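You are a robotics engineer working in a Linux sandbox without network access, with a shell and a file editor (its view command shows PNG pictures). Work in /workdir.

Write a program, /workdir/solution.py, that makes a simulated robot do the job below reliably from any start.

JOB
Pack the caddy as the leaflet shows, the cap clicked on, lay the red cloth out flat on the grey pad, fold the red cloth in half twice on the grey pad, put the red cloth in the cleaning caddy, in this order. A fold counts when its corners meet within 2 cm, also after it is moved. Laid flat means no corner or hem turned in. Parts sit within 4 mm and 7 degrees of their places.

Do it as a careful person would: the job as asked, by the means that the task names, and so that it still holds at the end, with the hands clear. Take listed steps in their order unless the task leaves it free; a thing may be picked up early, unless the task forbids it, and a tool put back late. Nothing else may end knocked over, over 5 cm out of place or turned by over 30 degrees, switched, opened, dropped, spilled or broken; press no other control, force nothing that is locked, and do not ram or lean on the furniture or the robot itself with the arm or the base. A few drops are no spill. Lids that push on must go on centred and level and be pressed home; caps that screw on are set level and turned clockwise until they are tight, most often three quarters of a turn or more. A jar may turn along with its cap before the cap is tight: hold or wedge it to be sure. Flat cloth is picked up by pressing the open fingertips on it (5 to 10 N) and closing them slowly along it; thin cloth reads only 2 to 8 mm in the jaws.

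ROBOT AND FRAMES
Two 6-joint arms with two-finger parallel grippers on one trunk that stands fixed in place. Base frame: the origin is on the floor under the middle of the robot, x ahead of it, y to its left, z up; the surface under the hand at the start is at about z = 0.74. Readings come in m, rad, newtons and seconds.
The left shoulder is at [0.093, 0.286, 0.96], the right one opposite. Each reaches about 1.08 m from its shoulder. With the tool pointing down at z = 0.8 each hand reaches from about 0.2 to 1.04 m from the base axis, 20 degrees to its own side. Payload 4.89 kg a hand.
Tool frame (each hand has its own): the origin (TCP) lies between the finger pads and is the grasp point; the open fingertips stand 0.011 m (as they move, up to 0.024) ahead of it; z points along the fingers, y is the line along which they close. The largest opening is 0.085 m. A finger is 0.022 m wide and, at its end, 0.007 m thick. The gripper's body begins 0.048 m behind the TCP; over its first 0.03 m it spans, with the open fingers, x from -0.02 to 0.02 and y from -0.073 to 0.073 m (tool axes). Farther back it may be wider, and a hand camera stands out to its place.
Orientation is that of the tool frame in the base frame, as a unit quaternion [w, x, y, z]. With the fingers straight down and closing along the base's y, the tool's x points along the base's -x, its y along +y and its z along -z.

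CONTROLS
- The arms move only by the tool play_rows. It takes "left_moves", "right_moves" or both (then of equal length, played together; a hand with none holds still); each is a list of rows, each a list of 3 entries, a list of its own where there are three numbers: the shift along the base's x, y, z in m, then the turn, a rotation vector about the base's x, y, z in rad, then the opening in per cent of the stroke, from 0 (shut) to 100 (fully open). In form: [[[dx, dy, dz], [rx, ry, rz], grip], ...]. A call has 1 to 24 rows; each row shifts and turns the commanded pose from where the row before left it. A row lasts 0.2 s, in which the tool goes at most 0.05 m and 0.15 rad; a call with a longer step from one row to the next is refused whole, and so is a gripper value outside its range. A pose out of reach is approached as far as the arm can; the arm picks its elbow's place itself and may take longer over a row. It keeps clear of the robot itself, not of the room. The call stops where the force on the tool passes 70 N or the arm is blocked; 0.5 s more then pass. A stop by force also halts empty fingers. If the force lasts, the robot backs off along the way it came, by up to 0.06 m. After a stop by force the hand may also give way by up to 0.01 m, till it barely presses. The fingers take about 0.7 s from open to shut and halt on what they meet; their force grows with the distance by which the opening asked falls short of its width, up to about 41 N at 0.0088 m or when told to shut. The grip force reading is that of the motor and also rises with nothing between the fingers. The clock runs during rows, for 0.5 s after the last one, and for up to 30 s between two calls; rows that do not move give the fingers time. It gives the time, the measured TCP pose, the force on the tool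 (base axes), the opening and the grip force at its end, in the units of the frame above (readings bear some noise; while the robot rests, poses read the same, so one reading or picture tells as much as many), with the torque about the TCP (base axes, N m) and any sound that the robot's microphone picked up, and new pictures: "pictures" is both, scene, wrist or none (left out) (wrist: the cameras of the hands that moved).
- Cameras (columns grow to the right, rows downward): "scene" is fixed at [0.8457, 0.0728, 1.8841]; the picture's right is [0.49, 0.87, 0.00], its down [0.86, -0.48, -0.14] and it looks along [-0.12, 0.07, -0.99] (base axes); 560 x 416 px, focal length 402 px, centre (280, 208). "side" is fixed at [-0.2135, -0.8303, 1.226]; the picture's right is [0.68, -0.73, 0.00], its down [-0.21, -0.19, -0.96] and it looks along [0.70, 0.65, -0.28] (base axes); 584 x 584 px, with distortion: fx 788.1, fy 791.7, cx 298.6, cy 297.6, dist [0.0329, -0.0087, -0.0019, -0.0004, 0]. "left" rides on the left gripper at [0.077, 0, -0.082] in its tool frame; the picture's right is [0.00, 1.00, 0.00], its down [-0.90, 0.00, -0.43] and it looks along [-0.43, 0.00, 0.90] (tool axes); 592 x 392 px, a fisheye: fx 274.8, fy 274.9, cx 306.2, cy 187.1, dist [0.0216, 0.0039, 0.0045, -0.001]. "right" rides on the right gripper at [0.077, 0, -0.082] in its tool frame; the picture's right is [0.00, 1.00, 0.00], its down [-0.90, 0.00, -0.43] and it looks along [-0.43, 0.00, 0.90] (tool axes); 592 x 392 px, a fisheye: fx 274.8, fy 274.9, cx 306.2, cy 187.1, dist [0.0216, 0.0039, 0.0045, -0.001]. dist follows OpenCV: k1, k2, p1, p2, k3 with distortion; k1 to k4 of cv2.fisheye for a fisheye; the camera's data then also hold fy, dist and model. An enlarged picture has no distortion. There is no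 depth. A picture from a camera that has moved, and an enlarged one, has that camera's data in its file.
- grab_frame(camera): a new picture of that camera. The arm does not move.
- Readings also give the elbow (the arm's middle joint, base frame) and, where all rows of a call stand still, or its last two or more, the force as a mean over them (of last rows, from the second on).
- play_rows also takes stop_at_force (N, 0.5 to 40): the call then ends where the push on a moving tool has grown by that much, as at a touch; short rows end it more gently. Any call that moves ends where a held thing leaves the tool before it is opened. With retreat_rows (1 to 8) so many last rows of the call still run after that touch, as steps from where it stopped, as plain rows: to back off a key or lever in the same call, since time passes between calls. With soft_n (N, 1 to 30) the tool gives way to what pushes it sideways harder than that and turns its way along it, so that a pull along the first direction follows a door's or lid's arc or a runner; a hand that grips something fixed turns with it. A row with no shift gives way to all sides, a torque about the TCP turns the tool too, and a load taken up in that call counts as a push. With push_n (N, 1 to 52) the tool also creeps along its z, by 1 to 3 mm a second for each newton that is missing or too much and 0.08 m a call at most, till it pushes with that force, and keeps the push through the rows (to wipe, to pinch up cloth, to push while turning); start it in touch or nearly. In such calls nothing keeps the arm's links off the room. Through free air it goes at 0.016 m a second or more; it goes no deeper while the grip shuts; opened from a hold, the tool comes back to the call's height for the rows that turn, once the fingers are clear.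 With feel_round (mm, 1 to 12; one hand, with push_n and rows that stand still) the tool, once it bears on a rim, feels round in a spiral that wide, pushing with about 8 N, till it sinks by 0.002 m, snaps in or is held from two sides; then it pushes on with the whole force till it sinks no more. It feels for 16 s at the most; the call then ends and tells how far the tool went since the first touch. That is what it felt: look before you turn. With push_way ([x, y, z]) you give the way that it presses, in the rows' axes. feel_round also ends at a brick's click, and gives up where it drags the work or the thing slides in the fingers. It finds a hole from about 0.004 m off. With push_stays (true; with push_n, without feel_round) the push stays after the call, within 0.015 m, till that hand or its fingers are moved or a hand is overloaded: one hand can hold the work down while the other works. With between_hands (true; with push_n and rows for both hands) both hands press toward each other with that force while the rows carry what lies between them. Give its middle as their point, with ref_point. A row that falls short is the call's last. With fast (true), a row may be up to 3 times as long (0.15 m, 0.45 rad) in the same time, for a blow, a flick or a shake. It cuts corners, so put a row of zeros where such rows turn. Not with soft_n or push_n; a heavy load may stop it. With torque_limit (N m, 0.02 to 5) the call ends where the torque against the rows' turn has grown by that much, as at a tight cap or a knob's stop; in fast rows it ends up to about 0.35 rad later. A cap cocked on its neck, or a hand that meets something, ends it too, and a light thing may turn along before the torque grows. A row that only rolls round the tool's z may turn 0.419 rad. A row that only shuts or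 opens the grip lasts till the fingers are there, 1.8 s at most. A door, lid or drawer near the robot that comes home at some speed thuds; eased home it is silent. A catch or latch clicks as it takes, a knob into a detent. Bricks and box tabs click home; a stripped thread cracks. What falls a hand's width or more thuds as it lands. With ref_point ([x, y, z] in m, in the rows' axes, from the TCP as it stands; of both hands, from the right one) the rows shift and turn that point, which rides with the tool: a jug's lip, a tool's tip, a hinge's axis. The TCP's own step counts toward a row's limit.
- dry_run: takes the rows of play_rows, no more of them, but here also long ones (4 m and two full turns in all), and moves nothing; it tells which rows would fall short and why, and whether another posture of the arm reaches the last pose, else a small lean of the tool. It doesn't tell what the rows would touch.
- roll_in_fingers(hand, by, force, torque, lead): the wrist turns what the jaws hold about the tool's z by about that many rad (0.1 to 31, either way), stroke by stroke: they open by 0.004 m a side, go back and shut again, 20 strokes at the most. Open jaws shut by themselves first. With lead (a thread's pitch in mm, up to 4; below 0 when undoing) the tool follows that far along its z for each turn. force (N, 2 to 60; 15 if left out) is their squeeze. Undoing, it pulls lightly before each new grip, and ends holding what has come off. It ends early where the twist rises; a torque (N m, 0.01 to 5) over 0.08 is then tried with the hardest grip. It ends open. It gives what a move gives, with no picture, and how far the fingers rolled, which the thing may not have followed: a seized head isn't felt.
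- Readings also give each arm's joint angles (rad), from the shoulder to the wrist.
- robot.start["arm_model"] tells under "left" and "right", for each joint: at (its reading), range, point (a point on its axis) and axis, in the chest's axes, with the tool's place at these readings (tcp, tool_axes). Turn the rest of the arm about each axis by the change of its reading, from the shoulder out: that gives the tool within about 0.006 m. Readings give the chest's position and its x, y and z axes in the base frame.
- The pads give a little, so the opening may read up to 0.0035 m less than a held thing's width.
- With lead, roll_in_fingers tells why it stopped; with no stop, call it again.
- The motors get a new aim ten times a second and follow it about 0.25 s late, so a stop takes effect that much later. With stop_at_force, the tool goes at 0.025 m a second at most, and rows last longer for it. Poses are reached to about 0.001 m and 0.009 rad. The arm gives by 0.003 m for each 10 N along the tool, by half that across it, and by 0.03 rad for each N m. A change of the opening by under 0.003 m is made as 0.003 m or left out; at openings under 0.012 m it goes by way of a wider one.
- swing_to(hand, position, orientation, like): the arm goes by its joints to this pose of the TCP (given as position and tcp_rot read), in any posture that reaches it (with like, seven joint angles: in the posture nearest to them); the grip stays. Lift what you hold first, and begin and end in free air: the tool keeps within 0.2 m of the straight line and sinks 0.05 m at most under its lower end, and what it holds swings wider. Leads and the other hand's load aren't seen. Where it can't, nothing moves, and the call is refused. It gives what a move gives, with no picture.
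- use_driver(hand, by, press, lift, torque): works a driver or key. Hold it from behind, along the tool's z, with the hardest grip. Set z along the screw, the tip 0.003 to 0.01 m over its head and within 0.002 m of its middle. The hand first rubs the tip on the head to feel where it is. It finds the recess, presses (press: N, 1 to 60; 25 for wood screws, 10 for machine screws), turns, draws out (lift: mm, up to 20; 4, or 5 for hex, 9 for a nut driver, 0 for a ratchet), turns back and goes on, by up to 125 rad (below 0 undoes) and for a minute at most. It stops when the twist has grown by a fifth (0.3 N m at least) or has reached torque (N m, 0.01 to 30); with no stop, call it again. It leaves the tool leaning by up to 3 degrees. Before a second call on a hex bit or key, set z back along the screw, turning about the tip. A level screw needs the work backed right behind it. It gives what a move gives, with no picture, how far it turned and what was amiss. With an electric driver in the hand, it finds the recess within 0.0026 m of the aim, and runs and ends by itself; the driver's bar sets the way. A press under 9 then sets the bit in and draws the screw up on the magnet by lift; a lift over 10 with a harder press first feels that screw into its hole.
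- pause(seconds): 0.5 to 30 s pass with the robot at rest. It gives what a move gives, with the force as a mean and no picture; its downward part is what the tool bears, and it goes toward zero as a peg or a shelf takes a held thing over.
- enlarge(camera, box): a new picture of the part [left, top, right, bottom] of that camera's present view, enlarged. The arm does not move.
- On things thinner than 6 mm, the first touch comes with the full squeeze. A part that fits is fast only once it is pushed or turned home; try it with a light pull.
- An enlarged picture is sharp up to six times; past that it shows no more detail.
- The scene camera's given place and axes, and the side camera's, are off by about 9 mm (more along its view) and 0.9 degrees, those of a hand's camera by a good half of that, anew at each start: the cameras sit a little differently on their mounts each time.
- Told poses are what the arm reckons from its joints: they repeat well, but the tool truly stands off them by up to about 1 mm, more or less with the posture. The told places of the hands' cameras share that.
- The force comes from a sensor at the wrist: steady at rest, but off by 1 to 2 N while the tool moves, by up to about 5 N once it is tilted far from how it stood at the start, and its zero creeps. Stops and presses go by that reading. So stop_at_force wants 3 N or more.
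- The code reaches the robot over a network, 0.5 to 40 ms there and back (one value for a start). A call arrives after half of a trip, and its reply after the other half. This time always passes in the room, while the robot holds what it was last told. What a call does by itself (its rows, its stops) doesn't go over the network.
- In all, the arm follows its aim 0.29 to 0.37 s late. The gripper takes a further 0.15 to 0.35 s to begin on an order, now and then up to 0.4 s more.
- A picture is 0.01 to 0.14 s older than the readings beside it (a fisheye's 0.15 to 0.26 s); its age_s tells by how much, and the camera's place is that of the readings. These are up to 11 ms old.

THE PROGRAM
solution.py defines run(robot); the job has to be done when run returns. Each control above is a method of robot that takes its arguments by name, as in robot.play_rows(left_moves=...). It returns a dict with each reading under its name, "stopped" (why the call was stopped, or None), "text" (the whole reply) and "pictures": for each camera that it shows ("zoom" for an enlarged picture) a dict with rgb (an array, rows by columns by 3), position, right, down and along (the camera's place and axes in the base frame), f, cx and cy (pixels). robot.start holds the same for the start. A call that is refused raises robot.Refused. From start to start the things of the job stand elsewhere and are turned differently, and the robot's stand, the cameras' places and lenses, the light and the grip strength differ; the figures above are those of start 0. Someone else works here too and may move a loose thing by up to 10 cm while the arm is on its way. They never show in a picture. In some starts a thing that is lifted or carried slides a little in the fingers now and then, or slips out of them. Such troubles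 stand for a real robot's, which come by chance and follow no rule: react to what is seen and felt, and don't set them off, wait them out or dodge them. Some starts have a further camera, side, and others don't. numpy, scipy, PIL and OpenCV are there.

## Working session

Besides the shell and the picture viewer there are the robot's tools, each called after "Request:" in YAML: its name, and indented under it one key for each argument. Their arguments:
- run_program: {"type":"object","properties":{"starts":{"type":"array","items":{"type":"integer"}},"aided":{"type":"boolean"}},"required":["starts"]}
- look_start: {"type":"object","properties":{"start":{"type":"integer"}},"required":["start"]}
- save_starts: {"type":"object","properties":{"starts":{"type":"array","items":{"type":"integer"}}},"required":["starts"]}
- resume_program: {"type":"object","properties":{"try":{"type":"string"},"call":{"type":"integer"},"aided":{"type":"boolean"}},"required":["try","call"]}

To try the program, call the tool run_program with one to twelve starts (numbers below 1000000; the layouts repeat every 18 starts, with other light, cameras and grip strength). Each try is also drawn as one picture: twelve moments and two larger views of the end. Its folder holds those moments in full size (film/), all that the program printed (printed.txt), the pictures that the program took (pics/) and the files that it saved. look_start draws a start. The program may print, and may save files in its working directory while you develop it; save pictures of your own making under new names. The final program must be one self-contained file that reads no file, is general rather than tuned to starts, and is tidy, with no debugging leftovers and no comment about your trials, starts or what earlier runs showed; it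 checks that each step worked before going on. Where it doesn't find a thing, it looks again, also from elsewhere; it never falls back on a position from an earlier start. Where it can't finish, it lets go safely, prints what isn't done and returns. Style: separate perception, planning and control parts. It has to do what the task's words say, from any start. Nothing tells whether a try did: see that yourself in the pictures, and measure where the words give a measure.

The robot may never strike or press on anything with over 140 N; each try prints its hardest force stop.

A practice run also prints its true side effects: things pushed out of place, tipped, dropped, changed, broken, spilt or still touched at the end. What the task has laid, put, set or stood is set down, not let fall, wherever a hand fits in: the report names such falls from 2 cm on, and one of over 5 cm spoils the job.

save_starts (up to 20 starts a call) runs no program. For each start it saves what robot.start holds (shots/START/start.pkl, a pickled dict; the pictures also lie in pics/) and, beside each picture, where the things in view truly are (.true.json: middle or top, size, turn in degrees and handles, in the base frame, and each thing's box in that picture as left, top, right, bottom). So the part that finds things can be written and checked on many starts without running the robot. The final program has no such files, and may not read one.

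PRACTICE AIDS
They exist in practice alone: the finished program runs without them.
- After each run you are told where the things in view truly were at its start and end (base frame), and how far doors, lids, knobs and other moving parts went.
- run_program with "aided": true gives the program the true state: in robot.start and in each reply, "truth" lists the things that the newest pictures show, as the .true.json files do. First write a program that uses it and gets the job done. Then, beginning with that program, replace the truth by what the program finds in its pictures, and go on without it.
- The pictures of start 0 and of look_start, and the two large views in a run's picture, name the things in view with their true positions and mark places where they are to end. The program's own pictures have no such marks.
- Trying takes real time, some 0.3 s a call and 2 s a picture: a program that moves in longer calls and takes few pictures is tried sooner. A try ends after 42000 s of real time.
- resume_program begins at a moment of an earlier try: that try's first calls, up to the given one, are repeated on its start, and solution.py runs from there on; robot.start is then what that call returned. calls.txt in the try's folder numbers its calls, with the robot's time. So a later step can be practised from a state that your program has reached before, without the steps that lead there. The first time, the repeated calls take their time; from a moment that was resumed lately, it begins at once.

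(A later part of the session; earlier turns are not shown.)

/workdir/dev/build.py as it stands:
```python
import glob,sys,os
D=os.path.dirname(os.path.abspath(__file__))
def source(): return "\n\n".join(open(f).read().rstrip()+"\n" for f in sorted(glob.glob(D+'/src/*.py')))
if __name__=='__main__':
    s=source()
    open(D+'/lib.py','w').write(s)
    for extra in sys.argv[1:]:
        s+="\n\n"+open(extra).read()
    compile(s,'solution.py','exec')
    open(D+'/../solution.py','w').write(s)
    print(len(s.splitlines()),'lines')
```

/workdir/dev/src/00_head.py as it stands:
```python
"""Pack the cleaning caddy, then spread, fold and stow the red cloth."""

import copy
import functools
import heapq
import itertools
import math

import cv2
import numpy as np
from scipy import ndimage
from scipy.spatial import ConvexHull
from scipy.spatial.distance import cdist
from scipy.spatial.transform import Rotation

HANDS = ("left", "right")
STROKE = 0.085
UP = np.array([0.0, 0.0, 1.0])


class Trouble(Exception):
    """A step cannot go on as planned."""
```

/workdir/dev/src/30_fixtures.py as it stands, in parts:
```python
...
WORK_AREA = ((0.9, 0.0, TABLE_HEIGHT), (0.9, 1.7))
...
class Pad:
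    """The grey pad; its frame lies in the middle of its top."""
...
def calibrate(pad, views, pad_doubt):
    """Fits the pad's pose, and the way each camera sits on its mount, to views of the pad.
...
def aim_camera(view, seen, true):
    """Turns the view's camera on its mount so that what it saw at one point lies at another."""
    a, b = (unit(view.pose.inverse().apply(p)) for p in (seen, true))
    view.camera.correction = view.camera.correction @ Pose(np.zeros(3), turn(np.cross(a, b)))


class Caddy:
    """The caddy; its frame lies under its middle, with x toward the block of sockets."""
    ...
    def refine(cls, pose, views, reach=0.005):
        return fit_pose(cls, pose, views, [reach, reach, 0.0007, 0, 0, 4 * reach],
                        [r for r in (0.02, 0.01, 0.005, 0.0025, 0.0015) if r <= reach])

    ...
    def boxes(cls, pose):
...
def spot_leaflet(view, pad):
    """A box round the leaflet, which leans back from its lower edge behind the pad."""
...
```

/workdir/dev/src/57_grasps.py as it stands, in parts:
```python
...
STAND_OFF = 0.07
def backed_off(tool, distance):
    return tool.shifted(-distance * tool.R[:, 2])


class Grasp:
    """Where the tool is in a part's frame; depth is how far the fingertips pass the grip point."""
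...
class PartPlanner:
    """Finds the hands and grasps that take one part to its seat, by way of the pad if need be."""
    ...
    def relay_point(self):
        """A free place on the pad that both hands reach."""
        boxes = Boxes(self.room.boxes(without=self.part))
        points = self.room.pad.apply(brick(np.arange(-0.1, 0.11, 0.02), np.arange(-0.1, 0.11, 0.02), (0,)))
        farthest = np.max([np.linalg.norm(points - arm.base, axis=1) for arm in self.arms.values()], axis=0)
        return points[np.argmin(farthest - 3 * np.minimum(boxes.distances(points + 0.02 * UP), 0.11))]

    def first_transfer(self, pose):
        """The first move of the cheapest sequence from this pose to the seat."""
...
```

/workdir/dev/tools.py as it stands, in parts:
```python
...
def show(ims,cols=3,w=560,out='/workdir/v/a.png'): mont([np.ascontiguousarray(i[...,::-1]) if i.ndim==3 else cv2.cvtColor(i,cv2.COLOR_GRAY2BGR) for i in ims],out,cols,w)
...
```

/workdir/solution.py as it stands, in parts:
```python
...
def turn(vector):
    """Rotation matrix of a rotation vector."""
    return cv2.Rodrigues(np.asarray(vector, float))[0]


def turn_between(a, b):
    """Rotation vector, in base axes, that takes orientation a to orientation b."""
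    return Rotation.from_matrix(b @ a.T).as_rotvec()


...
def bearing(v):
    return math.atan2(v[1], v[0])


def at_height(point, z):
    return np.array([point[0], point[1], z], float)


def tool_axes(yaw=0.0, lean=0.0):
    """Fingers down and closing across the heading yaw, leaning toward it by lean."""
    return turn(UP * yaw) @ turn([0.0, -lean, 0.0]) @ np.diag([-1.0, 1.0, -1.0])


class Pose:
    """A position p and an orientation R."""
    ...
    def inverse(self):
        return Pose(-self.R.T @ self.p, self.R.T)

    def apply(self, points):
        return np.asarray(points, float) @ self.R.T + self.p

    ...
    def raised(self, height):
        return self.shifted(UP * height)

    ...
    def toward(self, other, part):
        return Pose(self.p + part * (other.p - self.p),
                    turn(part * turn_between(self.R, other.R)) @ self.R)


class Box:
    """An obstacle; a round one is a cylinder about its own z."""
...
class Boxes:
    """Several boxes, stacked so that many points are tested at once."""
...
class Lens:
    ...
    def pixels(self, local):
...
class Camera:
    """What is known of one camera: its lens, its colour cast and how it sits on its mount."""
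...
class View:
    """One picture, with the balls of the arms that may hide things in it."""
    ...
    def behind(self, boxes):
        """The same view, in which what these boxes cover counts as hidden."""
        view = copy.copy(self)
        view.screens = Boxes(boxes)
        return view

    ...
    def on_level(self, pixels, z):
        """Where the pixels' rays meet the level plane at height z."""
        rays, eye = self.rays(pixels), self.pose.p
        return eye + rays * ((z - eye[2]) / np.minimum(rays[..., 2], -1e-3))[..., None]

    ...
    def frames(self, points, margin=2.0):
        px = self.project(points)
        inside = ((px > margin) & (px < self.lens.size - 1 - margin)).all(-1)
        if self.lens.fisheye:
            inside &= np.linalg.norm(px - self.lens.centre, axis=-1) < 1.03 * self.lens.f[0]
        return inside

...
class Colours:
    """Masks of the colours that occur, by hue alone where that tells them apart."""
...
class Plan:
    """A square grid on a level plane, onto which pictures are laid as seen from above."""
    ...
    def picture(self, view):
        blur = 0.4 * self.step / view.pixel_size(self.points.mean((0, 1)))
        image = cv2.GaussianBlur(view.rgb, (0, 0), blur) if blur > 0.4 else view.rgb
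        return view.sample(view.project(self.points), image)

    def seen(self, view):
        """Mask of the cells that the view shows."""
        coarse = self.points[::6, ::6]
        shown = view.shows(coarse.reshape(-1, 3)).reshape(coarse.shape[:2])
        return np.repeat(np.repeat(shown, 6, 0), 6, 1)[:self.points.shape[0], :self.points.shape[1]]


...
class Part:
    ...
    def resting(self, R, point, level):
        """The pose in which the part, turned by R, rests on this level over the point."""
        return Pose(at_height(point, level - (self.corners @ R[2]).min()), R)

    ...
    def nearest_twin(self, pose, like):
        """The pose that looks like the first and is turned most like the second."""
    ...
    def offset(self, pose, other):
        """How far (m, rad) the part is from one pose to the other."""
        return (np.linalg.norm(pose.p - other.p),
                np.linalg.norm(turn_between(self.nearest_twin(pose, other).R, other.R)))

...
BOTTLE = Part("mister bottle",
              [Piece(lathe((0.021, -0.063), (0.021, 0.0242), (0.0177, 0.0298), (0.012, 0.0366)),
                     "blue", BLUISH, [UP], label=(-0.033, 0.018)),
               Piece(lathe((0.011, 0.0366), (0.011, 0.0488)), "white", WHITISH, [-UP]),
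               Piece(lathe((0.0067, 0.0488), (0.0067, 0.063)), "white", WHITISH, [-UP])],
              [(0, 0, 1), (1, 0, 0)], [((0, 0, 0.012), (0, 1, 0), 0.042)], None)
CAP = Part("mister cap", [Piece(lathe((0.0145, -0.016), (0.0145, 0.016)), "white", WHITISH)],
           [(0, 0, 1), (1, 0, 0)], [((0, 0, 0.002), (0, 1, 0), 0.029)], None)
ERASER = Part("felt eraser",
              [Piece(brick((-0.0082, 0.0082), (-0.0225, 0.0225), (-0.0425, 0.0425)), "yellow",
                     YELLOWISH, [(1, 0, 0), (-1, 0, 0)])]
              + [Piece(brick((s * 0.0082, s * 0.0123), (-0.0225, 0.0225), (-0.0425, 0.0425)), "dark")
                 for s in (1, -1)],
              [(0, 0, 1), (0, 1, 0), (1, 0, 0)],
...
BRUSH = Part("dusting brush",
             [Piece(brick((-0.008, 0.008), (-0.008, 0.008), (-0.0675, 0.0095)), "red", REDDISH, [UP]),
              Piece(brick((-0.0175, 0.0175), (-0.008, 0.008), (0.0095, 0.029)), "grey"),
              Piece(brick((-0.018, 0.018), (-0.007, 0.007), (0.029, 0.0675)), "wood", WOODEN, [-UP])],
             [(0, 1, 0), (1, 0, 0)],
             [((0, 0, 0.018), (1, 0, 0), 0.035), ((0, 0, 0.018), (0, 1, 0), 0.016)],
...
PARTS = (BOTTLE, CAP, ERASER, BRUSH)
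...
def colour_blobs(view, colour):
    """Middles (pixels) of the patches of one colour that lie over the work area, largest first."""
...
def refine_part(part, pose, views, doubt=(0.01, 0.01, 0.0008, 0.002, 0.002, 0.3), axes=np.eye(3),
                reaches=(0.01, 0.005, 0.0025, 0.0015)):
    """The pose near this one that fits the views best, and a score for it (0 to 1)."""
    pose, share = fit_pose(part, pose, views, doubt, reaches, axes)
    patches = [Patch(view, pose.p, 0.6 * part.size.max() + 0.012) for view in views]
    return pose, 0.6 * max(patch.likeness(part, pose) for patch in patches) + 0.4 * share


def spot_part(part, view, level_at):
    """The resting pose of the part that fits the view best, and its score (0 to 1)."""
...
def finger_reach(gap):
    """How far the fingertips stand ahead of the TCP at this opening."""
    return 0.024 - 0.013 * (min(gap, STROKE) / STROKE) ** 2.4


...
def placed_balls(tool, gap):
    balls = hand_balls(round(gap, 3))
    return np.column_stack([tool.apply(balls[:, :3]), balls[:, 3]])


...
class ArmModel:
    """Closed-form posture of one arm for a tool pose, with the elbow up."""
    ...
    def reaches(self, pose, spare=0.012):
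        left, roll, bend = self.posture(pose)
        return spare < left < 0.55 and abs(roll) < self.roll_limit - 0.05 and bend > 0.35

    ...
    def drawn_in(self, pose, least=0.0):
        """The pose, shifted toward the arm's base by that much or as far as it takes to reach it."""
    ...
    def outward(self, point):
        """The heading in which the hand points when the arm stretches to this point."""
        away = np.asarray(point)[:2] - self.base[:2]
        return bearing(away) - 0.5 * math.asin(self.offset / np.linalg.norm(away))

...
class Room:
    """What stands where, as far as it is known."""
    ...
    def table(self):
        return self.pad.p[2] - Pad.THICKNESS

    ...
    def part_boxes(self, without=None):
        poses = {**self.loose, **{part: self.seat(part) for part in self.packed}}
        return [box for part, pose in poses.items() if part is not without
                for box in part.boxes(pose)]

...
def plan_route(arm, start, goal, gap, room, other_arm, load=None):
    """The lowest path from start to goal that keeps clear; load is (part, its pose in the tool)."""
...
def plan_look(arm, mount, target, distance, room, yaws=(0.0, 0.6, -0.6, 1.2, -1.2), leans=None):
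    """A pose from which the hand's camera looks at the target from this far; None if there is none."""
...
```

```bash
cd /workdir/dev; cat > src/70_ctl.py <<'E'
# ======================================================================================
# Control: the robot's motions and senses
# ======================================================================================

ROW_SHIFT, ROW_TURN, ROWS_PER_CALL = 0.046, 0.144, 24
PARKING = {"left": Pose([0.45, 0.5, 1.05], tool_axes()), "right": Pose([0.45, -0.5, 1.05], tool_axes())}


def other_hand(hand):
    return HANDS[hand == HANDS[0]]


class Rig:
    """Keeps the newest readings, turns poses into rows and takes the pictures."""

    def __init__(self, robot, room):
        self.robot, self.room = robot, room
        self.reading = robot.start
        chest = np.array(robot.start["chest position"])
        self.arms = {h: ArmModel(robot.start["arm_model"][h], chest) for h in HANDS}
        self.cameras = {name: Camera(name, robot.start["pictures"][name],
                                     self.pose(name) if name in HANDS else None)
                        for name in HANDS + ("scene",)}
        self.asked = {h: self.gap(h) for h in HANDS}
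        self.loads = dict.fromkeys(HANDS)
        self.still = True

    def pose(self, hand):
        w, x, y, z = self.reading[hand + "_tcp_rot"]
        return Pose(self.reading[hand + "_position"], Rotation.from_quat([x, y, z, w]).as_matrix())

    def gap(self, hand):
        return self.reading[hand + "_finger_gap"]

    def force(self, hand):
        return np.array(self.reading[hand + "_wrist_force"])

    def balls(self, hand):
        return self.arms[hand].balls(self.pose(hand), self.gap(hand))

    def play(self, paths, gaps=None, **options):
        """Plays one row for each pose of the hands' paths; tells whether a touch ended it."""
        count = len(next(iter(paths.values())))
        gaps = {h: np.broadcast_to((gaps or {}).get(h, self.asked[h]), count) for h in paths}
        last = {h: self.pose(h) for h in paths}
        for hand, path in paths.items():
            if not all(self.arms[hand].reaches(pose, 0.001) for pose in path):
                raise Trouble("the %s hand cannot reach along its path" % hand)
        for first in range(0, count, ROWS_PER_CALL):
            moves = {}
            for hand, path in paths.items():
                rows = []
                for i in range(first, min(first + ROWS_PER_CALL, count)):
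                    self.asked[hand] = float(np.clip(gaps[hand][i], 0.0, STROKE))
                    rows.append([(path[i].p - last[hand].p).tolist(),
                                 turn_between(last[hand].R, path[i].R).tolist(),
                                 100.0 * self.asked[hand] / STROKE])
                    last[hand] = path[i]
                moves[hand + "_moves"] = rows
            self.reading, self.still = self.robot.play_rows(**moves, **options), False
            played(self, paths, count, options)  #D
            reason = self.reading["stopped"]
            if reason and "stop_at_force" in options and "as much as was asked" in reason:
                return True
            if reason:
                raise Stopped(reason)
        return False

    def move(self, goals, gaps=None, step=ROW_SHIFT, **options):
        """Moves the hands together along straight lines through their lists of poses."""
        goals = {h: [self.pose(h)] + (g if isinstance(g, list) else [g]) for h, g in goals.items()}
        paths = {h: [] for h in goals}
        for leg in range(1, len(next(iter(goals.values())))):
            count = 1
            for poses in goals.values():
                a, b = poses[leg - 1], poses[leg]
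                count = max(count, math.ceil(np.linalg.norm(b.p - a.p) / step),
                            math.ceil(np.linalg.norm(turn_between(a.R, b.R)) / ROW_TURN))
            for hand, poses in goals.items():
                paths[hand] += [poses[leg - 1].toward(poses[leg], (i + 1) / count)
                                for i in range(count)]
        return self.play(paths, gaps, **options)

    def grip(self, gaps, rows=1, **options):
        """Takes the fingers to these openings, in so many rows."""
        return self.play({h: [self.pose(h)] * rows for h in gaps},
                         {h: np.linspace(self.asked[h], g, rows + 1)[1:] for h, g in gaps.items()},
                         **options)

    def travel(self, hand, goal, gap=None):
        """Takes the hand, with what it holds, round the obstacles to the goal."""
        widest = max(self.gap(hand), gap or 0.0)
        route = plan_route(self.arms[hand], self.pose(hand), goal, widest, self.room,
                           self.balls(other_hand(hand)), self.loads[hand])
        self.move({hand: route}, None if gap is None else {hand: gap})

    def park(self, *hands):
        """Takes the hands out of each other's way and out of the scene camera's view."""
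        for hand in sorted(hands or HANDS, key=lambda h: self.pose(h).p[0]):
            if np.linalg.norm(self.pose(hand).p - PARKING[hand].p) > 0.01:
                self.travel(hand, PARKING[hand])

    def rest(self, seconds=0.5):
        self.reading, self.still = self.robot.pause(seconds=seconds), True

    def view(self, camera, take, key):
        if not self.still:
            self.rest()
        balls = [self.balls(hand) for hand in HANDS if hand != camera]
        if camera in HANDS:
            tool, own = self.pose(camera), placed_balls(self.pose(camera), self.gap(camera))
            balls.append(own[tool.inverse().apply(own[:, :3])[:, 2] > -0.06])
        blockers = np.vstack(balls) + [0.0, 0.0, 0.0, 0.002]
        reply = take()
        pictured(self, camera, reply)  #D
        return View(self.cameras[camera], reply["pictures"][key], blockers)

    def look(self, camera):
        return self.view(camera, lambda: self.robot.grab_frame(camera=camera), camera)

    def zoom(self, camera, point, size):
        """An enlarged view that is about this high (m) at the point."""
        own = self.cameras[camera]
        eye = (self.pose(camera) @ own.mount if camera in HANDS else own.mount) @ own.correction
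        shape = np.array([1.0, 1.0]) if camera in HANDS else own.lens.size / own.lens.size[1]
        half = min(own.lens.f[0] * math.atan(size / 2 / np.linalg.norm(point - eye.p)), 190.0) * shape
        middle = np.clip(own.lens.pixels(eye.inverse().apply(point)), half, own.lens.size - half)
        box = [int(v) for v in np.concatenate([middle - half, middle + half])]
        return self.view(camera, lambda: self.robot.enlarge(camera=camera, box=box), "zoom")
E
cat >> src/00_head.py <<'E'


class Stopped(Trouble):
    """The robot ended a motion early."""
E
cat > src/72_survey.py <<'E'
# ======================================================================================
# Control: looking
# ======================================================================================

FAIR_FIT, GOOD_FIT = 0.55, 0.68


class Survey:
    """Takes pictures, and keeps the room up to date with what they show."""

    def __init__(self, rig, room):
        self.rig, self.room = rig, room

    def begin(self):
        """Finds the pad, and from its outline how each camera sits on its mount."""
        rig, room = self.rig, self.room
        rig.move(PARKING)
        for _ in range(3):
            scene = rig.look("scene")
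            room.pad = Pad.spot(scene)
            if room.pad:
                break
        else:
            raise Trouble("the grey pad is not to be seen")
        seen, room.leaflet = room.pad, spot_leaflet(scene, room.pad)
        for _ in range(2):
            views = self.pad_views("left", 1.0) + self.pad_views("right", -1.0)
            guess = next(filter(None, map(Pad.spot, views)), room.pad)
            room.pad, shares = calibrate(guess, views, 0.05)
            log("calibrated", room.pad.p, np.round(shares, 2))  #D
            if np.median(shares) > 0.6:
                break
        rig.park()
        aim_camera(scene, seen.p, room.pad.p)
        calibrate(room.pad, [rig.zoom("scene", room.pad.p, 0.56)], 1e-5)

    def pad_views(self, hand, side):
        rig, views = self.rig, []
        rig.park(other_hand(hand))
        for yaws, leans in (((0.0,), (0.45,)), ((-1.5 * side, -1.2 * side), (-0.2, 0.0, 0.2)),
                            ((0.0,), (-0.1, 0.1)), ((1.5 * side, 1.2 * side), (-0.2, 0.0, 0.2)),
                            ((2.6 * side, 2.2 * side), (-0.5, -0.7))):
            pose = plan_look(rig.arms[hand], rig.cameras[hand].mount, self.room.pad.p, 0.38,
                             self.room, yaws, leans)
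            if pose:
                rig.travel(hand, pose)
                views.append(rig.look(hand))
        return views

    def screened(self, view, without=None):
        return view.behind(self.room.boxes(without, cloth=False))

    def overview(self):
        """Finds the caddy, the leaflet, the loose parts and the cloth with the scene camera."""
        rig, room = self.rig, self.room
        rig.park()
        scene = rig.look("scene")
        room.leaflet = spot_leaflet(scene, room.pad)
        rough = Caddy.spot(scene, room.table) or room.caddy
        if rough is None:
            raise Trouble("the caddy is not to be seen")
        room.caddy = rough
        zooms = [rig.zoom("scene", rough.raised(Caddy.HEIGHT).p, 0.42)]
        room.caddy = Caddy.refine(rough, [zooms[0].behind(room.part_boxes())], 0.01)[0]
        earlier, room.loose = room.loose, {}
        for part in (BOTTLE, ERASER, BRUSH, CAP):
            if part in room.packed:
                continue
            hints = [scene.on_level(middle, room.table + 0.02)
                     for middle in colour_blobs(self.screened(scene), part.key)[:3]]
            for hint in ([earlier[part].p] if part in earlier else []) + hints:
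                view = next((z for z in zooms if z.frames(hint, 75)), None)
                if view is None:
                    view = rig.zoom("scene", hint, 0.42)
                    zooms.append(view)
                if self.spot(part, view, FAIR_FIT):
                    break
        room.heap = spot_heap(scene.behind(room.part_boxes()), room.table)
        told(self)  #D

    def spot(self, part, view, least):
        pose, score = spot_part(part, self.screened(view, part), self.room.level_at)
        log("  spot", part.name, view.camera.name, round(score, 2), pose and pose.p)  #D
        if score > least:
            self.room.loose[part] = pose
        return score > least

    def find(self, part):
        """Looks for a part with the scene camera, then with the hands' cameras all over the table."""
        rig, room = self.rig, self.room
        self.overview()
        for y, x in itertools.product((0.3, 0.0, -0.3, 0.55, -0.55), (-0.08, 0.16)):
            if part in room.loose:
                return
            hand, point = HANDS[y < 0], room.pad.apply([x, y, 0.0])
            pose = plan_look(rig.arms[hand], rig.cameras[hand].mount, point, 0.4, room)
            if pose:
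                rig.park(other_hand(hand))
                rig.travel(hand, pose)
                self.spot(part, rig.zoom(hand, point, 0.42), GOOD_FIT)
        if part not in room.loose:
            raise Trouble("the %s is not to be seen" % part.name)

    def close_up(self, hand, part, pose):
        return self.screened(self.rig.zoom(hand, pose.p, 1.1 * part.size.max() + 0.05), part)

    def check_loose(self, hand, part):
        """Takes a close look at a loose part, and finds it anew if it has been moved."""
        room = self.room
        pose, score = refine_part(part, room.loose[part], [self.close_up(hand, part, room.loose[part])])
        log("  check", part.name, round(score, 2), off(self.rig, part, pose))  #D
        if score > GOOD_FIT:
            room.loose[part] = pose
        elif not self.spot(part, self.rig.zoom(hand, pose.p, 0.4), FAIR_FIT):
            del room.loose[part]
            raise Trouble("the %s is not where it was seen" % part.name)
        return room.loose[part]

    def check_held(self, hand):
        """Measures how the held part sits between the fingers."""
        rig = self.rig
        (part, held), tool = rig.loads[hand], rig.pose(hand)
        view = self.close_up(hand, part, tool @ held)
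        fits = []
        for tilt in (0.0, 0.25, -0.25, 0.5, -0.5):
            guess = tool @ Pose(np.zeros(3), turn([0.0, tilt, 0.0])) @ held
            fits.append(refine_part(part, guess, [view], (0.004, 0.0004, 0.004, 0.004, 0.08, 0.01),
                                    tool.R, (0.012, 0.006, 0.003, 0.0015)))
            if fits[-1][1] > 0.75:
                break
        pose, score = max(fits, key=lambda fit: fit[1])
        log("  held", part.name, round(score, 2), len(fits), "was", off(rig, part, tool @ held), "now", off(rig, part, pose))  #D
        if score > FAIR_FIT:
            rig.loads[hand] = (part, tool.inverse() @ pose)

    def check_caddy(self, hand, point):
        """Takes a close look at the caddy round a point; returns how far that point has moved."""
        rig, room = self.rig, self.room
        part, held = rig.loads[hand] or (None, None)
        screens = room.part_boxes(part) + (part.boxes(rig.pose(hand) @ held) if part else [])
        before = room.caddy
        pose, share = Caddy.refine(before, [rig.zoom(hand, point, 0.3).behind(screens)])
        log("  caddy", round(share, 2), caddy_off(rig, pose))  #D
        if share < FAIR_FIT:
            wide = rig.look(hand).behind(screens)
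            guesses = [before, Caddy.spot(rig.look("scene"), room.table), Caddy.spot(wide, room.table)]
            pose, share = max((Caddy.refine(guess, [wide], 0.02) for guess in guesses if guess),
                              key=lambda fit: fit[1])
            log("  caddy anew", round(share, 2), caddy_off(rig, pose))  #D
            if share < 0.4:
                raise Trouble("the caddy is not where it was seen")
        room.caddy = pose
        return np.linalg.norm((pose @ before.inverse()).apply(point) - point)

    def seated(self, hand, part):
        """Whether the part is seen to sit in its place in the caddy."""
        self.check_caddy(hand, self.room.seat(part).p)
        seat = self.room.seat(part)
        pose, score = refine_part(part, seat, [self.close_up(hand, part, seat)],
                                  (0.003, 0.003, 0.004, 0.03, 0.03, 0.05), reaches=(0.008, 0.004, 0.002))
        shift, tilt = part.offset(pose, seat)
        log("  seated", part.name, round(score, 2), (pose.p - seat.p) * 1000, round(tilt, 3), off(self.rig, part, pose))  #D
        return score > FAIR_FIT and shift < 0.004 and tilt < 0.11
E
cat >> src/30_fixtures.py <<'E'


def spot_heap(view, table):
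    """A box round the cloth, however it lies."""
    plan = Plan(at_height(WORK_AREA[0], table + 0.015), WORK_AREA[1], 0.005)
    pink = Colours(plan.picture(view)).pink & plan.seen(view)
    pink &= np.abs(plan.points[..., 0] - WORK_AREA[0][0]) < 0.38 * WORK_AREA[1][0]
    labels, count = ndimage.label(cv2.morphologyEx(pink.astype(np.uint8), cv2.MORPH_CLOSE, np.ones((5, 5))))
    sizes = np.bincount(labels.ravel(), minlength=2)[1:]
    if sizes.max() * plan.step ** 2 < 0.005:
        return None
    middle, size, angle = cv2.minAreaRect(np.argwhere(labels == 1 + sizes.argmax())[:, ::-1].astype(np.float32))
    return Box(Pose(at_height(plan.point(middle), table + 0.03), turn(UP * math.radians(angle))),
               np.append(np.array(size) * plan.step, 0.06))
E
cat > src/75_pack.py <<'E'
# ======================================================================================
# Control: packing the caddy
# ======================================================================================

SQUEEZE = 0.006
SOCKET_DEPTH = Caddy.HEIGHT - Caddy.FLOOR
CAP_DEPTH = 0.028


class Packer:
    """Takes each part to its seat."""

    def __init__(self, rig, room, survey):
        self.rig, self.room, self.survey = rig, room, survey

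    def pack(self, part):
        planner = PartPlanner(part, self.rig.arms, self.room)
        problem = "it does not get there"
        for _ in range(10):
            try:
                if part not in self.room.loose:
                    self.survey.find(part)
                transfer = planner.first_transfer(self.room.loose[part])
                log(part.name, transfer.hand, transfer.source.p, transfer.target.p, round(transfer.cost, 1), transfer.grasp.width, transfer.grasp.depth)  #D
                if self.pick(part, transfer) and self.deliver(part, transfer):
                    return
            except Trouble as trouble:
                problem = trouble
                log("TROUBLE", trouble)  #D
                self.recover(part, planner)
        raise Trouble("the %s is not packed: %s" % (part.name, problem))

    def pick(self, part, transfer):
        """Takes the part up, unless it turns out to be elsewhere."""
        rig, hand, grasp, source = self.rig, transfer.hand, transfer.grasp, transfer.source
        rig.park(other_hand(hand))
        for high in (True, False):
            ready = backed_off(source @ grasp.tool, STAND_OFF)
            if high:
                lowest = placed_balls(ready, STROKE)[:, 2].min()
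                ready = rig.arms[hand].drawn_in(ready.raised(max(self.room.table + 0.16 - lowest, 0.03)))
            rig.travel(hand, ready, grasp.opening)
            source = part.nearest_twin(self.survey.check_loose(hand, part), source)
            shift, twist = part.offset(source, transfer.source)
            if shift > 0.012 or twist > 0.2:
                return False
        tool = source @ grasp.tool
        rig.move({hand: backed_off(tool, STAND_OFF - 0.01)})
        if rig.move({hand: tool}, step=0.005, stop_at_force=8.0):
            raise Trouble("the fingers met something on their way to the %s" % part.name)
        rig.grip({hand: grasp.width - SQUEEZE})
        rig.loads[hand] = (part, rig.pose(hand).inverse() @ source)
        del self.room.loose[part]
        self.check_grip(hand, grasp)
        rig.move({hand: rig.pose(hand).raised(0.025)}, step=0.015)
        self.check_grip(hand, grasp)
        return True

    def check_grip(self, hand, grasp):
        if not -0.0045 < self.rig.gap(hand) - grasp.width < 0.003:
            part, self.rig.loads[hand] = self.rig.loads[hand][0], None
            raise Trouble("the fingers do not hold the %s" % part.name)

    def carrying(self, hand, pose):
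        """The tool's pose that puts the held part at this pose."""
        return pose @ self.rig.loads[hand][1].inverse()

    def deliver(self, part, transfer):
        """Puts the held part where the transfer ends; tells whether that packed it."""
        hand, room = transfer.hand, self.room
        if np.linalg.norm(transfer.target.p - room.seat(part).p) > 0.03:
            self.set_down(hand, transfer.target, transfer.grasp.opening)
            return False
        self.insert(hand, part, transfer)
        self.release(hand, transfer.grasp.width + 0.014)
        if part is CAP:
            self.press_cap()
            hand = "right"
        if not self.survey.seated(hand, part):
            raise Trouble("the %s does not sit in its place" % part.name)
        room.packed.add(part)
        return True

    def set_down(self, hand, target, opening):
        rig = self.rig
        rig.travel(hand, self.carrying(hand, target.raised(0.03)))
        self.survey.check_held(hand)
        rig.move({hand: self.carrying(hand, target.raised(0.008))}, step=0.015)
        rig.move({hand: self.carrying(hand, target.raised(-0.003))}, step=0.0015, stop_at_force=3.0)
        self.room.loose[rig.loads[hand][0]] = target
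        self.release(hand, opening)

    def release(self, hand, opening):
        rig = self.rig
        rig.grip({hand: opening})
        rig.loads[hand] = None
        rig.move({hand: backed_off(rig.pose(hand), STAND_OFF)}, step=0.02)

    def insert(self, hand, part, transfer):
        rig, room = self.rig, self.room
        depth = CAP_DEPTH if part is CAP else SOCKET_DEPTH

        def above_seat(height):
            return self.carrying(hand, part.nearest_twin(room.seat(part), transfer.target).raised(height))

        def height():
            return (rig.pose(hand) @ rig.loads[hand][1]).p[2] - room.seat(part).p[2]

        for _ in range(4):
            for _ in range(3):
                rig.travel(hand, above_seat(depth + 0.018))
                self.check_grip(hand, transfer.grasp)
                self.survey.check_held(hand)
                if self.survey.check_caddy(hand, room.seat(part).raised(depth).p) < 0.01:
                    break
            rig.move({hand: above_seat(depth + 0.005)}, step=0.01)
            rig.rest()
            where(rig, hand, part, "over")  #D
            touched = rig.move({hand: above_seat(depth - 0.008)}, step=0.0015, stop_at_force=4.0)
            if touched:
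                where(rig, hand, part, "rim")  #D
                rig.grip({hand: rig.asked[hand]}, rows=2, push_n=9.0, feel_round=3.0, push_way=[0, 0, -1])
                where(rig, hand, part, "felt")  #D
            if height() < depth - 0.0015:
                rig.move({hand: rig.pose(hand).raised(0.006 - height())}, step=0.004, stop_at_force=12.0)
                rig.move({hand: rig.pose(hand).raised(-0.004 - height())}, step=0.0015, stop_at_force=8.0)
                where(rig, hand, part, "down")  #D
                if height() < (0.012 if part is CAP else 0.004):
                    return
            rig.move({hand: rig.pose(hand).raised(depth + 0.012 - height())}, step=0.01)
        raise Trouble("the %s does not go into its place" % part.name)

    def press_cap(self):
        """Presses the cap home with the shut fingertips."""
        rig, room = self.rig, self.room
        rig.park("left")
        room.loose[CAP] = room.seat(CAP).raised(0.008)
        top = room.seat(CAP).raised(0.016 + finger_reach(0.0)).p
        tool = Pose(top, tool_axes(rig.arms["right"].outward(top)))
        rig.travel("right", tool.raised(0.05), 0.0)
        self.survey.check_caddy("right", top)
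        tool = Pose(room.seat(CAP).raised(0.016 + finger_reach(0.0)).p, tool.R)
        rig.move({"right": tool.raised(0.016)}, step=0.02)
        rig.move({"right": tool.raised(-0.005)}, step=0.002, stop_at_force=4.0)
        where(rig, "right", CAP, "touch")  #D
        for force in (20.0, 35.0, 50.0):
            rig.grip({"right": 0.0}, rows=6, push_n=force)
            where(rig, "right", CAP, "pressed")  #D
        del room.loose[CAP]
        rig.move({"right": tool.raised(0.06)}, {"right": 0.0}, step=0.02)
        rig.grip({"right": 0.06})

    def recover(self, part, planner):
        """Frees the hands after trouble, and forgets where the part was."""
        rig = self.rig
        for hand in HANDS:
            if rig.loads[hand] and rig.gap(hand) > rig.asked[hand] + 0.0012:
                self.set_aside(hand, part, planner)
            elif np.linalg.norm(rig.pose(hand).p - PARKING[hand].p) > 0.01:
                self.release(hand, min(rig.gap(hand) + 0.015, STROKE))
        self.room.loose.pop(part, None)

    def set_aside(self, hand, part, planner):
        rig = self.rig
        grasp = Grasp(rig.loads[hand][1].inverse(), rig.gap(hand), 0.019)
        self.set_down(hand, planner.resting_place(hand, grasp), grasp.opening)
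E
cat >> src/57_grasps.py <<'E'

    def resting_place(self, hand, grasp):
        """Where on the pad this hand can set the part down, as it holds it."""
        point, options = self.relay_point(), []
        hard = Boxes(self.room.boxes(without=self.part, cloth=False))
        for (number, rest), twin, yaw in itertools.product(
                enumerate(self.part.rests), self.part.twins, np.radians(np.arange(0, 360, 30))):
            pose = self.part.resting(turn(UP * yaw) @ rest @ twin, point, point[2] + 0.002)
            cost = self.cost(self.arms[hand], grasp, pose @ grasp.tool, hard, Boxes([]))
            if cost is not None:
                options.append((cost + number, pose.raised(-0.002)))
        if not options:
            raise Trouble("there is no place to set the %s down" % self.part.name)
        return min(options, key=lambda option: option[0])[1]
E
cat > dbg.py <<'E'
import pickle, time, traceback
np.set_printoptions(precision=4, suppress=True, linewidth=170)
T0 = time.time(); TRUE = {}; NPIC = [0]; NCALL = [0]
def log(*a):
    with open('log.txt', 'a') as f: print(*a, file=f)
def keep(name, obj): pickle.dump(obj, open(name + '.pkl', 'wb'))
def note(reply):
    for t in reply.get('truth', []) or []:
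        TRUE[t['name'], 'centre' in t] = t
def truth(name, centre=True): return TRUE.get((name, centre))
def pictured(rig, cam, reply):
    note(reply); NPIC[0] += 1
def played(rig, paths, count, options):
    r = rig.reading
    extra = [l[:170] for l in r['text'].split('\n') if l.strip() and not l.startswith(('left_', 'right_', 'chest', 'time_s', 'left joints', 'right joints', 'stopped', 'truth'))]
    log('    t%.1f' % r['time_s'], count, {k: v for k, v in options.items() if k != 'push_way'} or '', *['%s %s gap %.1f gf %.0f F %s' % (h[0], rig.pose(h).p, 1000 * rig.gap(h), r[h + '_grip_force'], rig.force(h).round(1)) for h in paths], 'STOP ' + r['stopped'][:130] if r['stopped'] else '', extra or '')
def off(rig, part, pose):
    t = truth(part.name)
    if not t: return ''
    return 'err %s tilt %.1f/%s' % (((pose.p - t['centre']) * 1000).round(1), math.degrees(math.acos(min(1, abs(pose.R[2, 2])))), t.get('tilt'))
def caddy_off(rig, pose):
    t = truth('cleaning caddy')
    if not t: return ''
    return 'err %s yaw %.1f/%s' % (((pose.raised(0.021).p - t['centre']) * 1000).round(1), math.degrees(bearing(pose.R[:, 0])), t.get('yaw'))
def told(s):
    r = s.room
    log('overview caddy', caddy_off(s.rig, r.caddy), 'heap', r.heap and (r.heap.pose.p, r.heap.half), *['\n    %s %s' % (p.name, off(s.rig, p, q)) for p, q in r.loose.items()])
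def where(rig, hand, part, tag):
    ld = rig.loads[hand]
    log('  at', tag, 'seat off', ((rig.pose(hand) @ ld[1]).p - rig.room.seat(part).p) * 1000 if ld else (rig.pose(hand).p - rig.room.seat(part).p) * 1000, 'T', rig.reading[hand + '_ft_torque'])
def checkpoint(rig, name):
    r = rig.room
    keep('cp_' + name, dict(cams={n: (c.correction.p, c.correction.R, c.gains) for n, c in rig.cameras.items()}, pad=(r.pad.p, r.pad.R), packed=[p.name for p in r.packed], t=rig.reading['time_s']))
    log('CHECKPOINT', name, 't', rig.reading['time_s'], 'pics', NPIC[0], 'real', round(time.time() - T0))
E
cat > e7.py <<'E'
def run(robot):
    note(robot.start)
    room = Room(); rig = Rig(robot, room); survey = Survey(rig, room); packer = Packer(rig, room, survey)
    try:
        survey.begin(); checkpoint(rig, 'begin')
        for part in PARTS:
            survey.overview()
            packer.pack(part); checkpoint(rig, part.name.split()[-1])
        rig.park(); rig.look('scene')
    except Exception:
        log(traceback.format_exc())
E
python3 build.py dbg.py e7.py; python3 -m pyflakes ../solution.py 2>&1 | head
```

```text
1755 lines
python3.13: No module named pyflakes
```

Request:
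run_program:
  starts: [0,1,2,3]
  aided: true

```text
start 0: the program ran to its end; ended at 421 s after 315 calls; force stops 0; side effects: none; picture: runs/009_start0/film.png
truly, at the start (base frame, m): mister bottle middle [0.941, 0.324, 0.803], turned 94.0 degrees; felt eraser middle [1.09, 0.382, 0.782], turned -89.0 degrees; dusting brush middle [0.65, 0.346, 0.748], turned 19.0 degrees; mister cap middle [0.953, 0.391, 0.756], turned -151.0 degrees; red cloth middle [0.791, 0.266, 0.763], its own corners [[0.757, 0.362, 0.745], [0.829, 0.303, 0.746], [0.745, 0.141, 0.745], [0.738, 0.3, 0.745]], 21% lying open; grey pad top [0.78, 0.015, 0.744], turned -90.0 degrees; cleaning caddy top [0.739, -0.295, 0.746], turned -90.0 degrees; cleaning caddy middle [0.77, -0.295, 0.761], turned -90.0 degrees
truly, at the end (base frame, m): mister bottle middle [0.875, -0.228, 0.811], turned 34.0 degrees; felt eraser middle [0.682, -0.006, 0.786], turned -119.0 degrees; dusting brush middle [0.65, 0.346, 0.748], turned 19.0 degrees; mister cap middle [0.875, -0.228, 0.864], turned 145.0 degrees; red cloth middle [0.792, 0.266, 0.762], its own corners [[0.76, 0.369, 0.745], [0.829, 0.303, 0.745], [0.745, 0.141, 0.745], [0.738, 0.3, 0.743]], 21% lying open; grey pad top [0.78, 0.015, 0.744], turned -90.0 degrees; cleaning caddy top [0.738, -0.295, 0.746], turned -90.0 degrees; cleaning caddy middle [0.77, -0.295, 0.761], turned -90.0 degrees

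start 1: the program ran to its end; ended at 443 s after 321 calls; force stops 0; side effects: none; picture: runs/009_start1/film.png
truly, at the start (base frame, m): mister bottle middle [0.873, 0.126, 0.803], turned -28.0 degrees; felt eraser middle [0.895, 0.226, 0.782], turned 117.0 degrees; dusting brush middle [0.643, 0.143, 0.748], turned -9.0 degrees; mister cap middle [1.01, 0.216, 0.756], turned -95.0 degrees; red cloth middle [0.766, 0.156, 0.76], its own corners [[0.742, 0.245, 0.741], [0.815, 0.197, 0.743], [0.712, 0.036, 0.746], [0.723, 0.21, 0.745]], 25% lying open; grey pad top [0.78, -0.135, 0.744], turned -90.0 degrees; cleaning caddy top [0.739, -0.445, 0.746], turned -90.0 degrees; cleaning caddy middle [0.77, -0.445, 0.761], turned -90.0 degrees
truly, at the end (base frame, m): mister bottle middle [0.875, -0.376, 0.811], turned -67.0 degrees; felt eraser middle [0.664, -0.045, 0.786], turned 119.0 degrees; dusting brush middle [0.643, 0.143, 0.748], turned -9.0 degrees; mister cap middle [0.875, -0.376, 0.864], turned -166.0 degrees; red cloth middle [0.766, 0.156, 0.76], its own corners [[0.742, 0.245, 0.741], [0.815, 0.197, 0.743], [0.712, 0.036, 0.746], [0.723, 0.21, 0.745]], 25% lying open; grey pad top [0.78, -0.135, 0.744], turned -90.0 degrees; cleaning caddy top [0.738, -0.445, 0.746], turned -90.0 degrees; cleaning caddy middle [0.77, -0.445, 0.761], turned -90.0 degrees

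start 2: the program ran to its end; ended at 471 s after 315 calls; force stops 0; side effects: none; picture: runs/009_start2/film.png
truly, at the start (base frame, m): mister bottle middle [0.909, 0.217, 0.803], turned 104.0 degrees; felt eraser middle [0.918, 0.321, 0.782], turned 35.0 degrees; dusting brush middle [0.65, 0.216, 0.748], turned 7.0 degrees; mister cap middle [0.862, 0.388, 0.756], turned -33.0 degrees; red cloth middle [0.778, 0.311, 0.758], its own corners [[0.756, 0.39, 0.741], [0.832, 0.36, 0.742], [0.735, 0.175, 0.741], [0.736, 0.346, 0.753]], 23% lying open; grey pad top [0.78, -0.035, 0.744], turned -90.0 degrees; cleaning caddy top [0.739, -0.345, 0.746], turned -90.0 degrees
truly, at the end (base frame, m): mister bottle middle [0.875, -0.277, 0.811], turned 62.0 degrees; felt eraser middle [0.92, 0.321, 0.782], turned 35.0 degrees; dusting brush middle [0.65, 0.216, 0.748], turned 7.0 degrees; mister cap middle [0.875, -0.277, 0.864], turned -110.0 degrees; red cloth middle [0.778, 0.311, 0.758], its own corners [[0.756, 0.39, 0.741], [0.832, 0.36, 0.742], [0.735, 0.175, 0.741], [0.736, 0.346, 0.753]], 23% lying open; grey pad top [0.78, -0.035, 0.744], turned -90.0 degrees; cleaning caddy top [0.738, -0.345, 0.746], turned -90.0 degrees

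start 3: the program ran to its end; ended at 452 s after 309 calls; force stops 0; side effects: none; picture: runs/009_start3/film.png
truly, at the start (base frame, m): mister bottle middle [0.936, 0.342, 0.803], turned -80.0 degrees; felt eraser middle [0.865, 0.233, 0.782], turned -20.0 degrees; dusting brush middle [0.635, 0.234, 0.748], turned 0.0 degrees; mister cap middle [0.938, 0.273, 0.756], turned 91.0 degrees; red cloth middle [0.752, 0.245, 0.761], its own corners [[0.73, 0.343, 0.741], [0.803, 0.286, 0.745], [0.703, 0.123, 0.745], [0.709, 0.281, 0.741]], 24% lying open; grey pad top [0.78, -0.035, 0.744], turned -90.0 degrees; cleaning caddy top [0.739, -0.345, 0.746], turned -90.0 degrees
truly, at the end (base frame, m):
```

```bash
cd /workdir; cut -c1-260 runs/009_start0/log.txt | grep -v '^    t[0-9]' | head -120
```

```text
calibrated [0.7803 0.0144 0.7432] [0.94 0.91 0.94 0.94 0.93 0.95 0.93 0.96 0.93 0.94]
CHECKPOINT begin t 54.8 pics 12 real 101
  spot mister bottle scene 0.34 [0.9245 0.2914 0.7602]
  spot mister bottle scene 0.34 [0.9245 0.2914 0.7602]
  spot mister bottle scene 0.74 [0.9415 0.3235 0.8021]
  spot felt eraser scene 0.84 [1.0915 0.3811 0.7818]
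  spot dusting brush scene 0.9 [0.65   0.3477 0.7472]
  spot mister cap scene 0.42 [ 0.5865 -0.6007  0.7537]
  spot mister cap scene 0.87 [0.9542 0.3903 0.7552]
overview caddy err [-0.5 -1.3 -0.3] yaw -0.1/-90.0 heap (array([0.9106, 0.7889, 0.7692]), array([0.1494, 0.0668, 0.03  ])) 
    mister bottle err [ 0.5 -0.5 -0.9] tilt 0.0/0 
    felt eraser err [ 1.5 -0.9 -0.2] tilt 0.0/0 
    dusting brush err [ 0.   1.7 -0.8] tilt 90.0/90 
    mister cap err [ 1.2 -0.7 -0.8] tilt 0.0/0
mister bottle left [0.9415 0.3235 0.8021] [ 0.8746 -0.2285  0.8087] 2.7 0.042 0.019
  check mister bottle 0.83 err [ 1.4 -0.7 -0.3] tilt 0.0/0
  check mister bottle 0.79 err [ 0.9 -0.6  0.5] tilt 0.0/0
  held mister bottle 0.71 5 was err [-0.1 -1.2  1.2] tilt 0.4/0 now err [-2.8  2.1  2.1] tilt 5.2/0
  caddy 0.96 err [-0.8  0.3  0.2] yaw -0.2/-90.0
  at over seat off [-0.1443  0.8481 41.46  ] T [0.06, 0.07, -0.01]
  at down seat off [ 0.1691 -0.6822  4.6524] T [0.07, 0.09, -0.01]
TROUBLE no free way for the hand
  held mister bottle 0.76 1 was err [-2.8  0.6  1.7] tilt 0.2/4 now err [-4.2  1.8  1.8] tilt 1.7/4
  spot mister bottle scene 0.33 [0.9648 0.6817 0.7603]
  spot mister bottle scene 0.3 [0.9652 0.6821 0.7603]
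  spot mister bottle scene 0.82 [ 0.6771 -0.0035  0.8063]
  spot felt eraser scene 0.85 [1.0915 0.3811 0.7818]
  spot dusting brush scene 0.88 [0.65   0.3476 0.7472]
  spot mister cap scene 0.88 [0.9543 0.3903 0.7552]
overview caddy err [-0.5 -1.3 -0.4] yaw -0.1/-90.0 heap (array([0.9157, 0.7885, 0.7692]), array([0.1744, 0.0979, 0.03  ])) 
    mister bottle err [-0.9 -0.5 -0.7] tilt 0.0/0 
    felt eraser err [ 1.5 -0.9 -0.2] tilt 0.0/0 
    dusting brush err [ 0.   1.6 -0.8] tilt 90.0/90 
    mister cap err [ 1.3 -0.7 -0.8] tilt 0.0/0
mister bottle right [ 0.6771 -0.0035  0.8063] [ 0.8746 -0.2285  0.8086] 2.3 0.042 0.019
  check mister bottle 0.9 err [ 2.3  0.4 -1.5] tilt 0.0/0
  check mister bottle 0.88 err [ 2.7  0.3 -1.1] tilt 0.0/0
  held mister bottle 0.63 5 was err [ 3.  -0.9 -1.6] tilt 0.2/0 now err [ 4.7 -0.8 -1.3] tilt 2.2/0
  caddy 0.99 err [ 0.1 -0.3 -0.5] yaw -0.2/-90.0
  at over seat off [-0.2798  0.2451 41.2087] T [-0.18, -0.12, -0.08]
  at down seat off [0.9482 0.0633 3.4387] T [-0.22, -0.11, -0.1]
  caddy 0.86 err [-0.4 -0.4 -0.3] yaw -0.1/-90.0
  seated mister bottle 0.78 [ 0.9266 -0.9695  2.2061] 0.014 err [ 0.6 -0.5 -0.1] tilt 0.8/0
CHECKPOINT bottle t 137.2 pics 36 real 278
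  spot felt eraser scene 0.85 [1.0915 0.3811 0.7818]
  spot dusting brush scene 0.86 [0.65   0.3475 0.7473]
  spot mister cap scene 0.9 [0.9543 0.3903 0.7552]
overview caddy err [-0.9 -1.4 -0.3] yaw -0.1/-90.0 heap (array([0.9068, 0.7774, 0.7692]), array([0.1894, 0.1   , 0.03  ])) 
    felt eraser err [ 1.5 -0.9 -0.2] tilt 0.0/0 
    dusting brush err [ 0.   1.5 -0.7] tilt 90.0/90 
    mister cap err [ 1.3 -0.7 -0.8] tilt 0.0/0
mister cap left [0.9543 0.3903 0.7552] [ 0.8741 -0.2285  0.8597] 3.9 0.029 0.008
  check mister cap 0.96 err [ 0.  -0.6 -0.8] tilt 0.0/0
  check mister cap 0.79 err [ 1.3 -0.5 -0.6] tilt 0.0/0
  held mister cap 0.6 5 was err [ 0.4 -1.7  0. ] tilt 0.2/0 now err [-0.5 -0.6  0.9] tilt 0.4/0
  caddy 0.93 err [-1.   0.5 -0. ] yaw -0.1/-90.0
  at over seat off [-0.1504  0.0875 32.9088] T [0.23, 0.08, 0.07]
  at down seat off [-0.1246 -0.3735  5.7408] T [0.07, 0.02, 0.0]
  caddy 1.0 err [-0.5 -0.4 -0.3] yaw -0.0/-90.0
  at touch seat off [ 0.5696 -0.52   46.124 ] T [-0.03, 0.01, 0.0]
  at pressed seat off [ 0.0696 -0.12   44.224 ] T [-0.05, 0.12, 0.01]
  at pressed seat off [ 0.6696 -0.42   44.124 ] T [-0.02, 0.26, 0.01]
  at pressed seat off [ 0.5696 -0.22   43.924 ] T [-0.07, 0.38, 0.01]
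  caddy 1.0 err [-0.8 -0.4 -0.5] yaw -0.0/-90.0
  seated mister cap 0.99 [ 1.2303 -0.6965  2.7985] 0.005 err [ 0.4 -0.1 -1.7] tilt 0.3/0
CHECKPOINT cap t 195.4 pics 47 real 408
  spot felt eraser scene 0.84 [1.0915 0.3811 0.7817]
  spot dusting brush scene 0.87 [0.6502 0.3475 0.7473]
overview caddy err [-0.9 -1.4 -0.4] yaw -0.1/-90.0 heap (array([0.9025, 0.7767, 0.7692]), array([0.1935, 0.1009, 0.03  ])) 
    felt eraser err [ 1.5 -0.9 -0.3] tilt 0.0/0 
    dusting brush err [ 0.2  1.5 -0.7] tilt 90.0/90
felt eraser left [1.0915 0.3811 0.7817] [ 0.6803 -0.0054  0.7857] 2.6 0.025 0.019
  check felt eraser 0.91 err [ 0.8 -0.6 -0.4] tilt 0.0/0
  check felt eraser 0.93 err [ 0.9 -0.7  0. ] tilt 0.0/0
  held felt eraser 0.77 2 was err [ 1.  -0.  -0.7] tilt 0.3/1 now err [ 4.1 -2.  -1.3] tilt 7.1/1
felt eraser right [ 0.6803 -0.0054  0.7857] [ 0.8741 -0.2995  0.7881] 2.3 0.045 0.019
  check felt eraser 0.98 err [-0.7 -1.  -0.4] tilt 0.0/0
  check felt eraser 0.95 err [-1.  -1.  -0.6] tilt 0.0/0
TROUBLE stopped in row 1 (right hand): the held thing left the tool; the commanded pose is now the measured one
  spot felt eraser scene 0.88 [ 0.6798 -0.0054  0.7857]
  spot dusting brush scene 0.89 [0.6501 0.3476 0.7473]
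overview caddy err [-0.9 -1.4 -0.4] yaw -0.1/-90.0 heap (array([0.9262, 0.7908, 0.7692]), array([0.1744, 0.0821, 0.03  ])) 
    felt eraser err [-1.2  0.6 -0.3] tilt 0.0/0 
    dusting brush err [ 0.1  1.6 -0.7] tilt 90.0/90
felt eraser right [ 0.6798 -0.0054  0.7857] [ 0.8741 -0.2996  0.7881] 2.3 0.045 0.019
  check felt eraser 0.98 err [-0.6 -1.2 -0.4] tilt 0.0/0
  check felt eraser 0.95 err [-0.7 -1.1 -0.6] tilt 0.0/0
TROUBLE the fingers do not hold the felt eraser
  spot felt eraser scene 0.88 [ 0.6797 -0.0054  0.7857]
  spot dusting brush scene 0.87 [0.6502 0.3475 0.7473]
overview caddy err [-0.9 -1.4 -0.4] yaw -0.1/-90.0 heap (array([0.9263, 0.7907, 0.7692]), array([0.1759, 0.0695, 0.03  ])) 
    felt eraser err [-1.3  0.6 -0.3] tilt 0.0/0 
    dusting brush err [ 0.2  1.5 -0.7] tilt 90.0/90
felt eraser right [ 0.6797 -0.0054  0.7857] [ 0.8741 -0.2996  0.7881] 2.3 0.045 0.019
  check felt eraser 0.97 err [-0.5 -1.3 -0.4] tilt 0.0/0
  check felt eraser 0.96 err [-0.5 -1.  -0.6] tilt 0.0/0
TROUBLE stopped in row 1 (right hand): the held thing left the tool; the commanded pose is now the measured one
  spot felt eraser scene 0.87 [ 0.6798 -0.0055  0.7857]
  spot dusting brush scene 0.88 [0.6501 0.3475 0.7472]
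overview caddy err [-0.9 -1.4 -0.4] yaw -0.1/-90.0 heap (array([0.8844, 0.8012, 0.7692]), array([0.1304, 0.0772, 0.03  ])) 
    felt eraser err [-1.2  0.5 -0.3] tilt 0.0/0 
    dusting brush err [ 0.1  1.5 -0.8] tilt 90.0/90
felt eraser right [ 0.6798 -0.0055  0.7857] [ 0.8741 -0.2995  0.7881] 2.3 0.045 0.019
  check felt eraser 0.97 err [-0.5 -1.4 -0.4] tilt 0.0/0
  check felt eraser 0.96 err [-0.8 -1.1 -0.6] tilt 0.0/0
TROUBLE the fingers do not hold the felt eraser
  spot felt eraser scene 0.88 [ 0.6801 -0.0057  0.7857]
  spot dusting brush scene 0.86 [0.6502 0.3475 0.7473]
overview caddy err [-0.9 -1.4 -0.3] yaw -0.1/-90.0 heap (array([0.8875, 0.7825, 0.7692]), array([0.065, 0.135, 0.03 ])) 
    felt eraser err [-0.9  0.3 -0.3] tilt 0.0/0 
    dusting brush err [ 0.2  1.5 -0.7] tilt 90.0/90
felt eraser right [ 0.6801 -0.0057  0.7857] [ 0.8741 -0.2995  0.7882] 2.3 0.045 0.019
  check felt eraser 0.96 err [-0.1 -1.5 -0.4] tilt 0.0/0
  check felt eraser 0.95 err [-0.4 -1.6 -0.6] tilt 0.0/0
TROUBLE the fingers do not hold the felt eraser
  spot felt eraser scene 0.87 [ 0.6803 -0.0058  0.7857]
  spot dusting brush scene 0.89 [0.6501 0.3475 0.7472]
overview caddy err [-0.9 -1.4 -0.4] yaw -0.1/-90.0 heap (array([0.9263, 0.7904, 0.7692]), array([0.1759, 0.0692, 0.03  ])) 
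    felt eraser err [-1.7  0.2 -0.3] tilt 0.0/0 
    dusting brush err [ 0.1  1.5 -0.8] tilt 90.0/90
```

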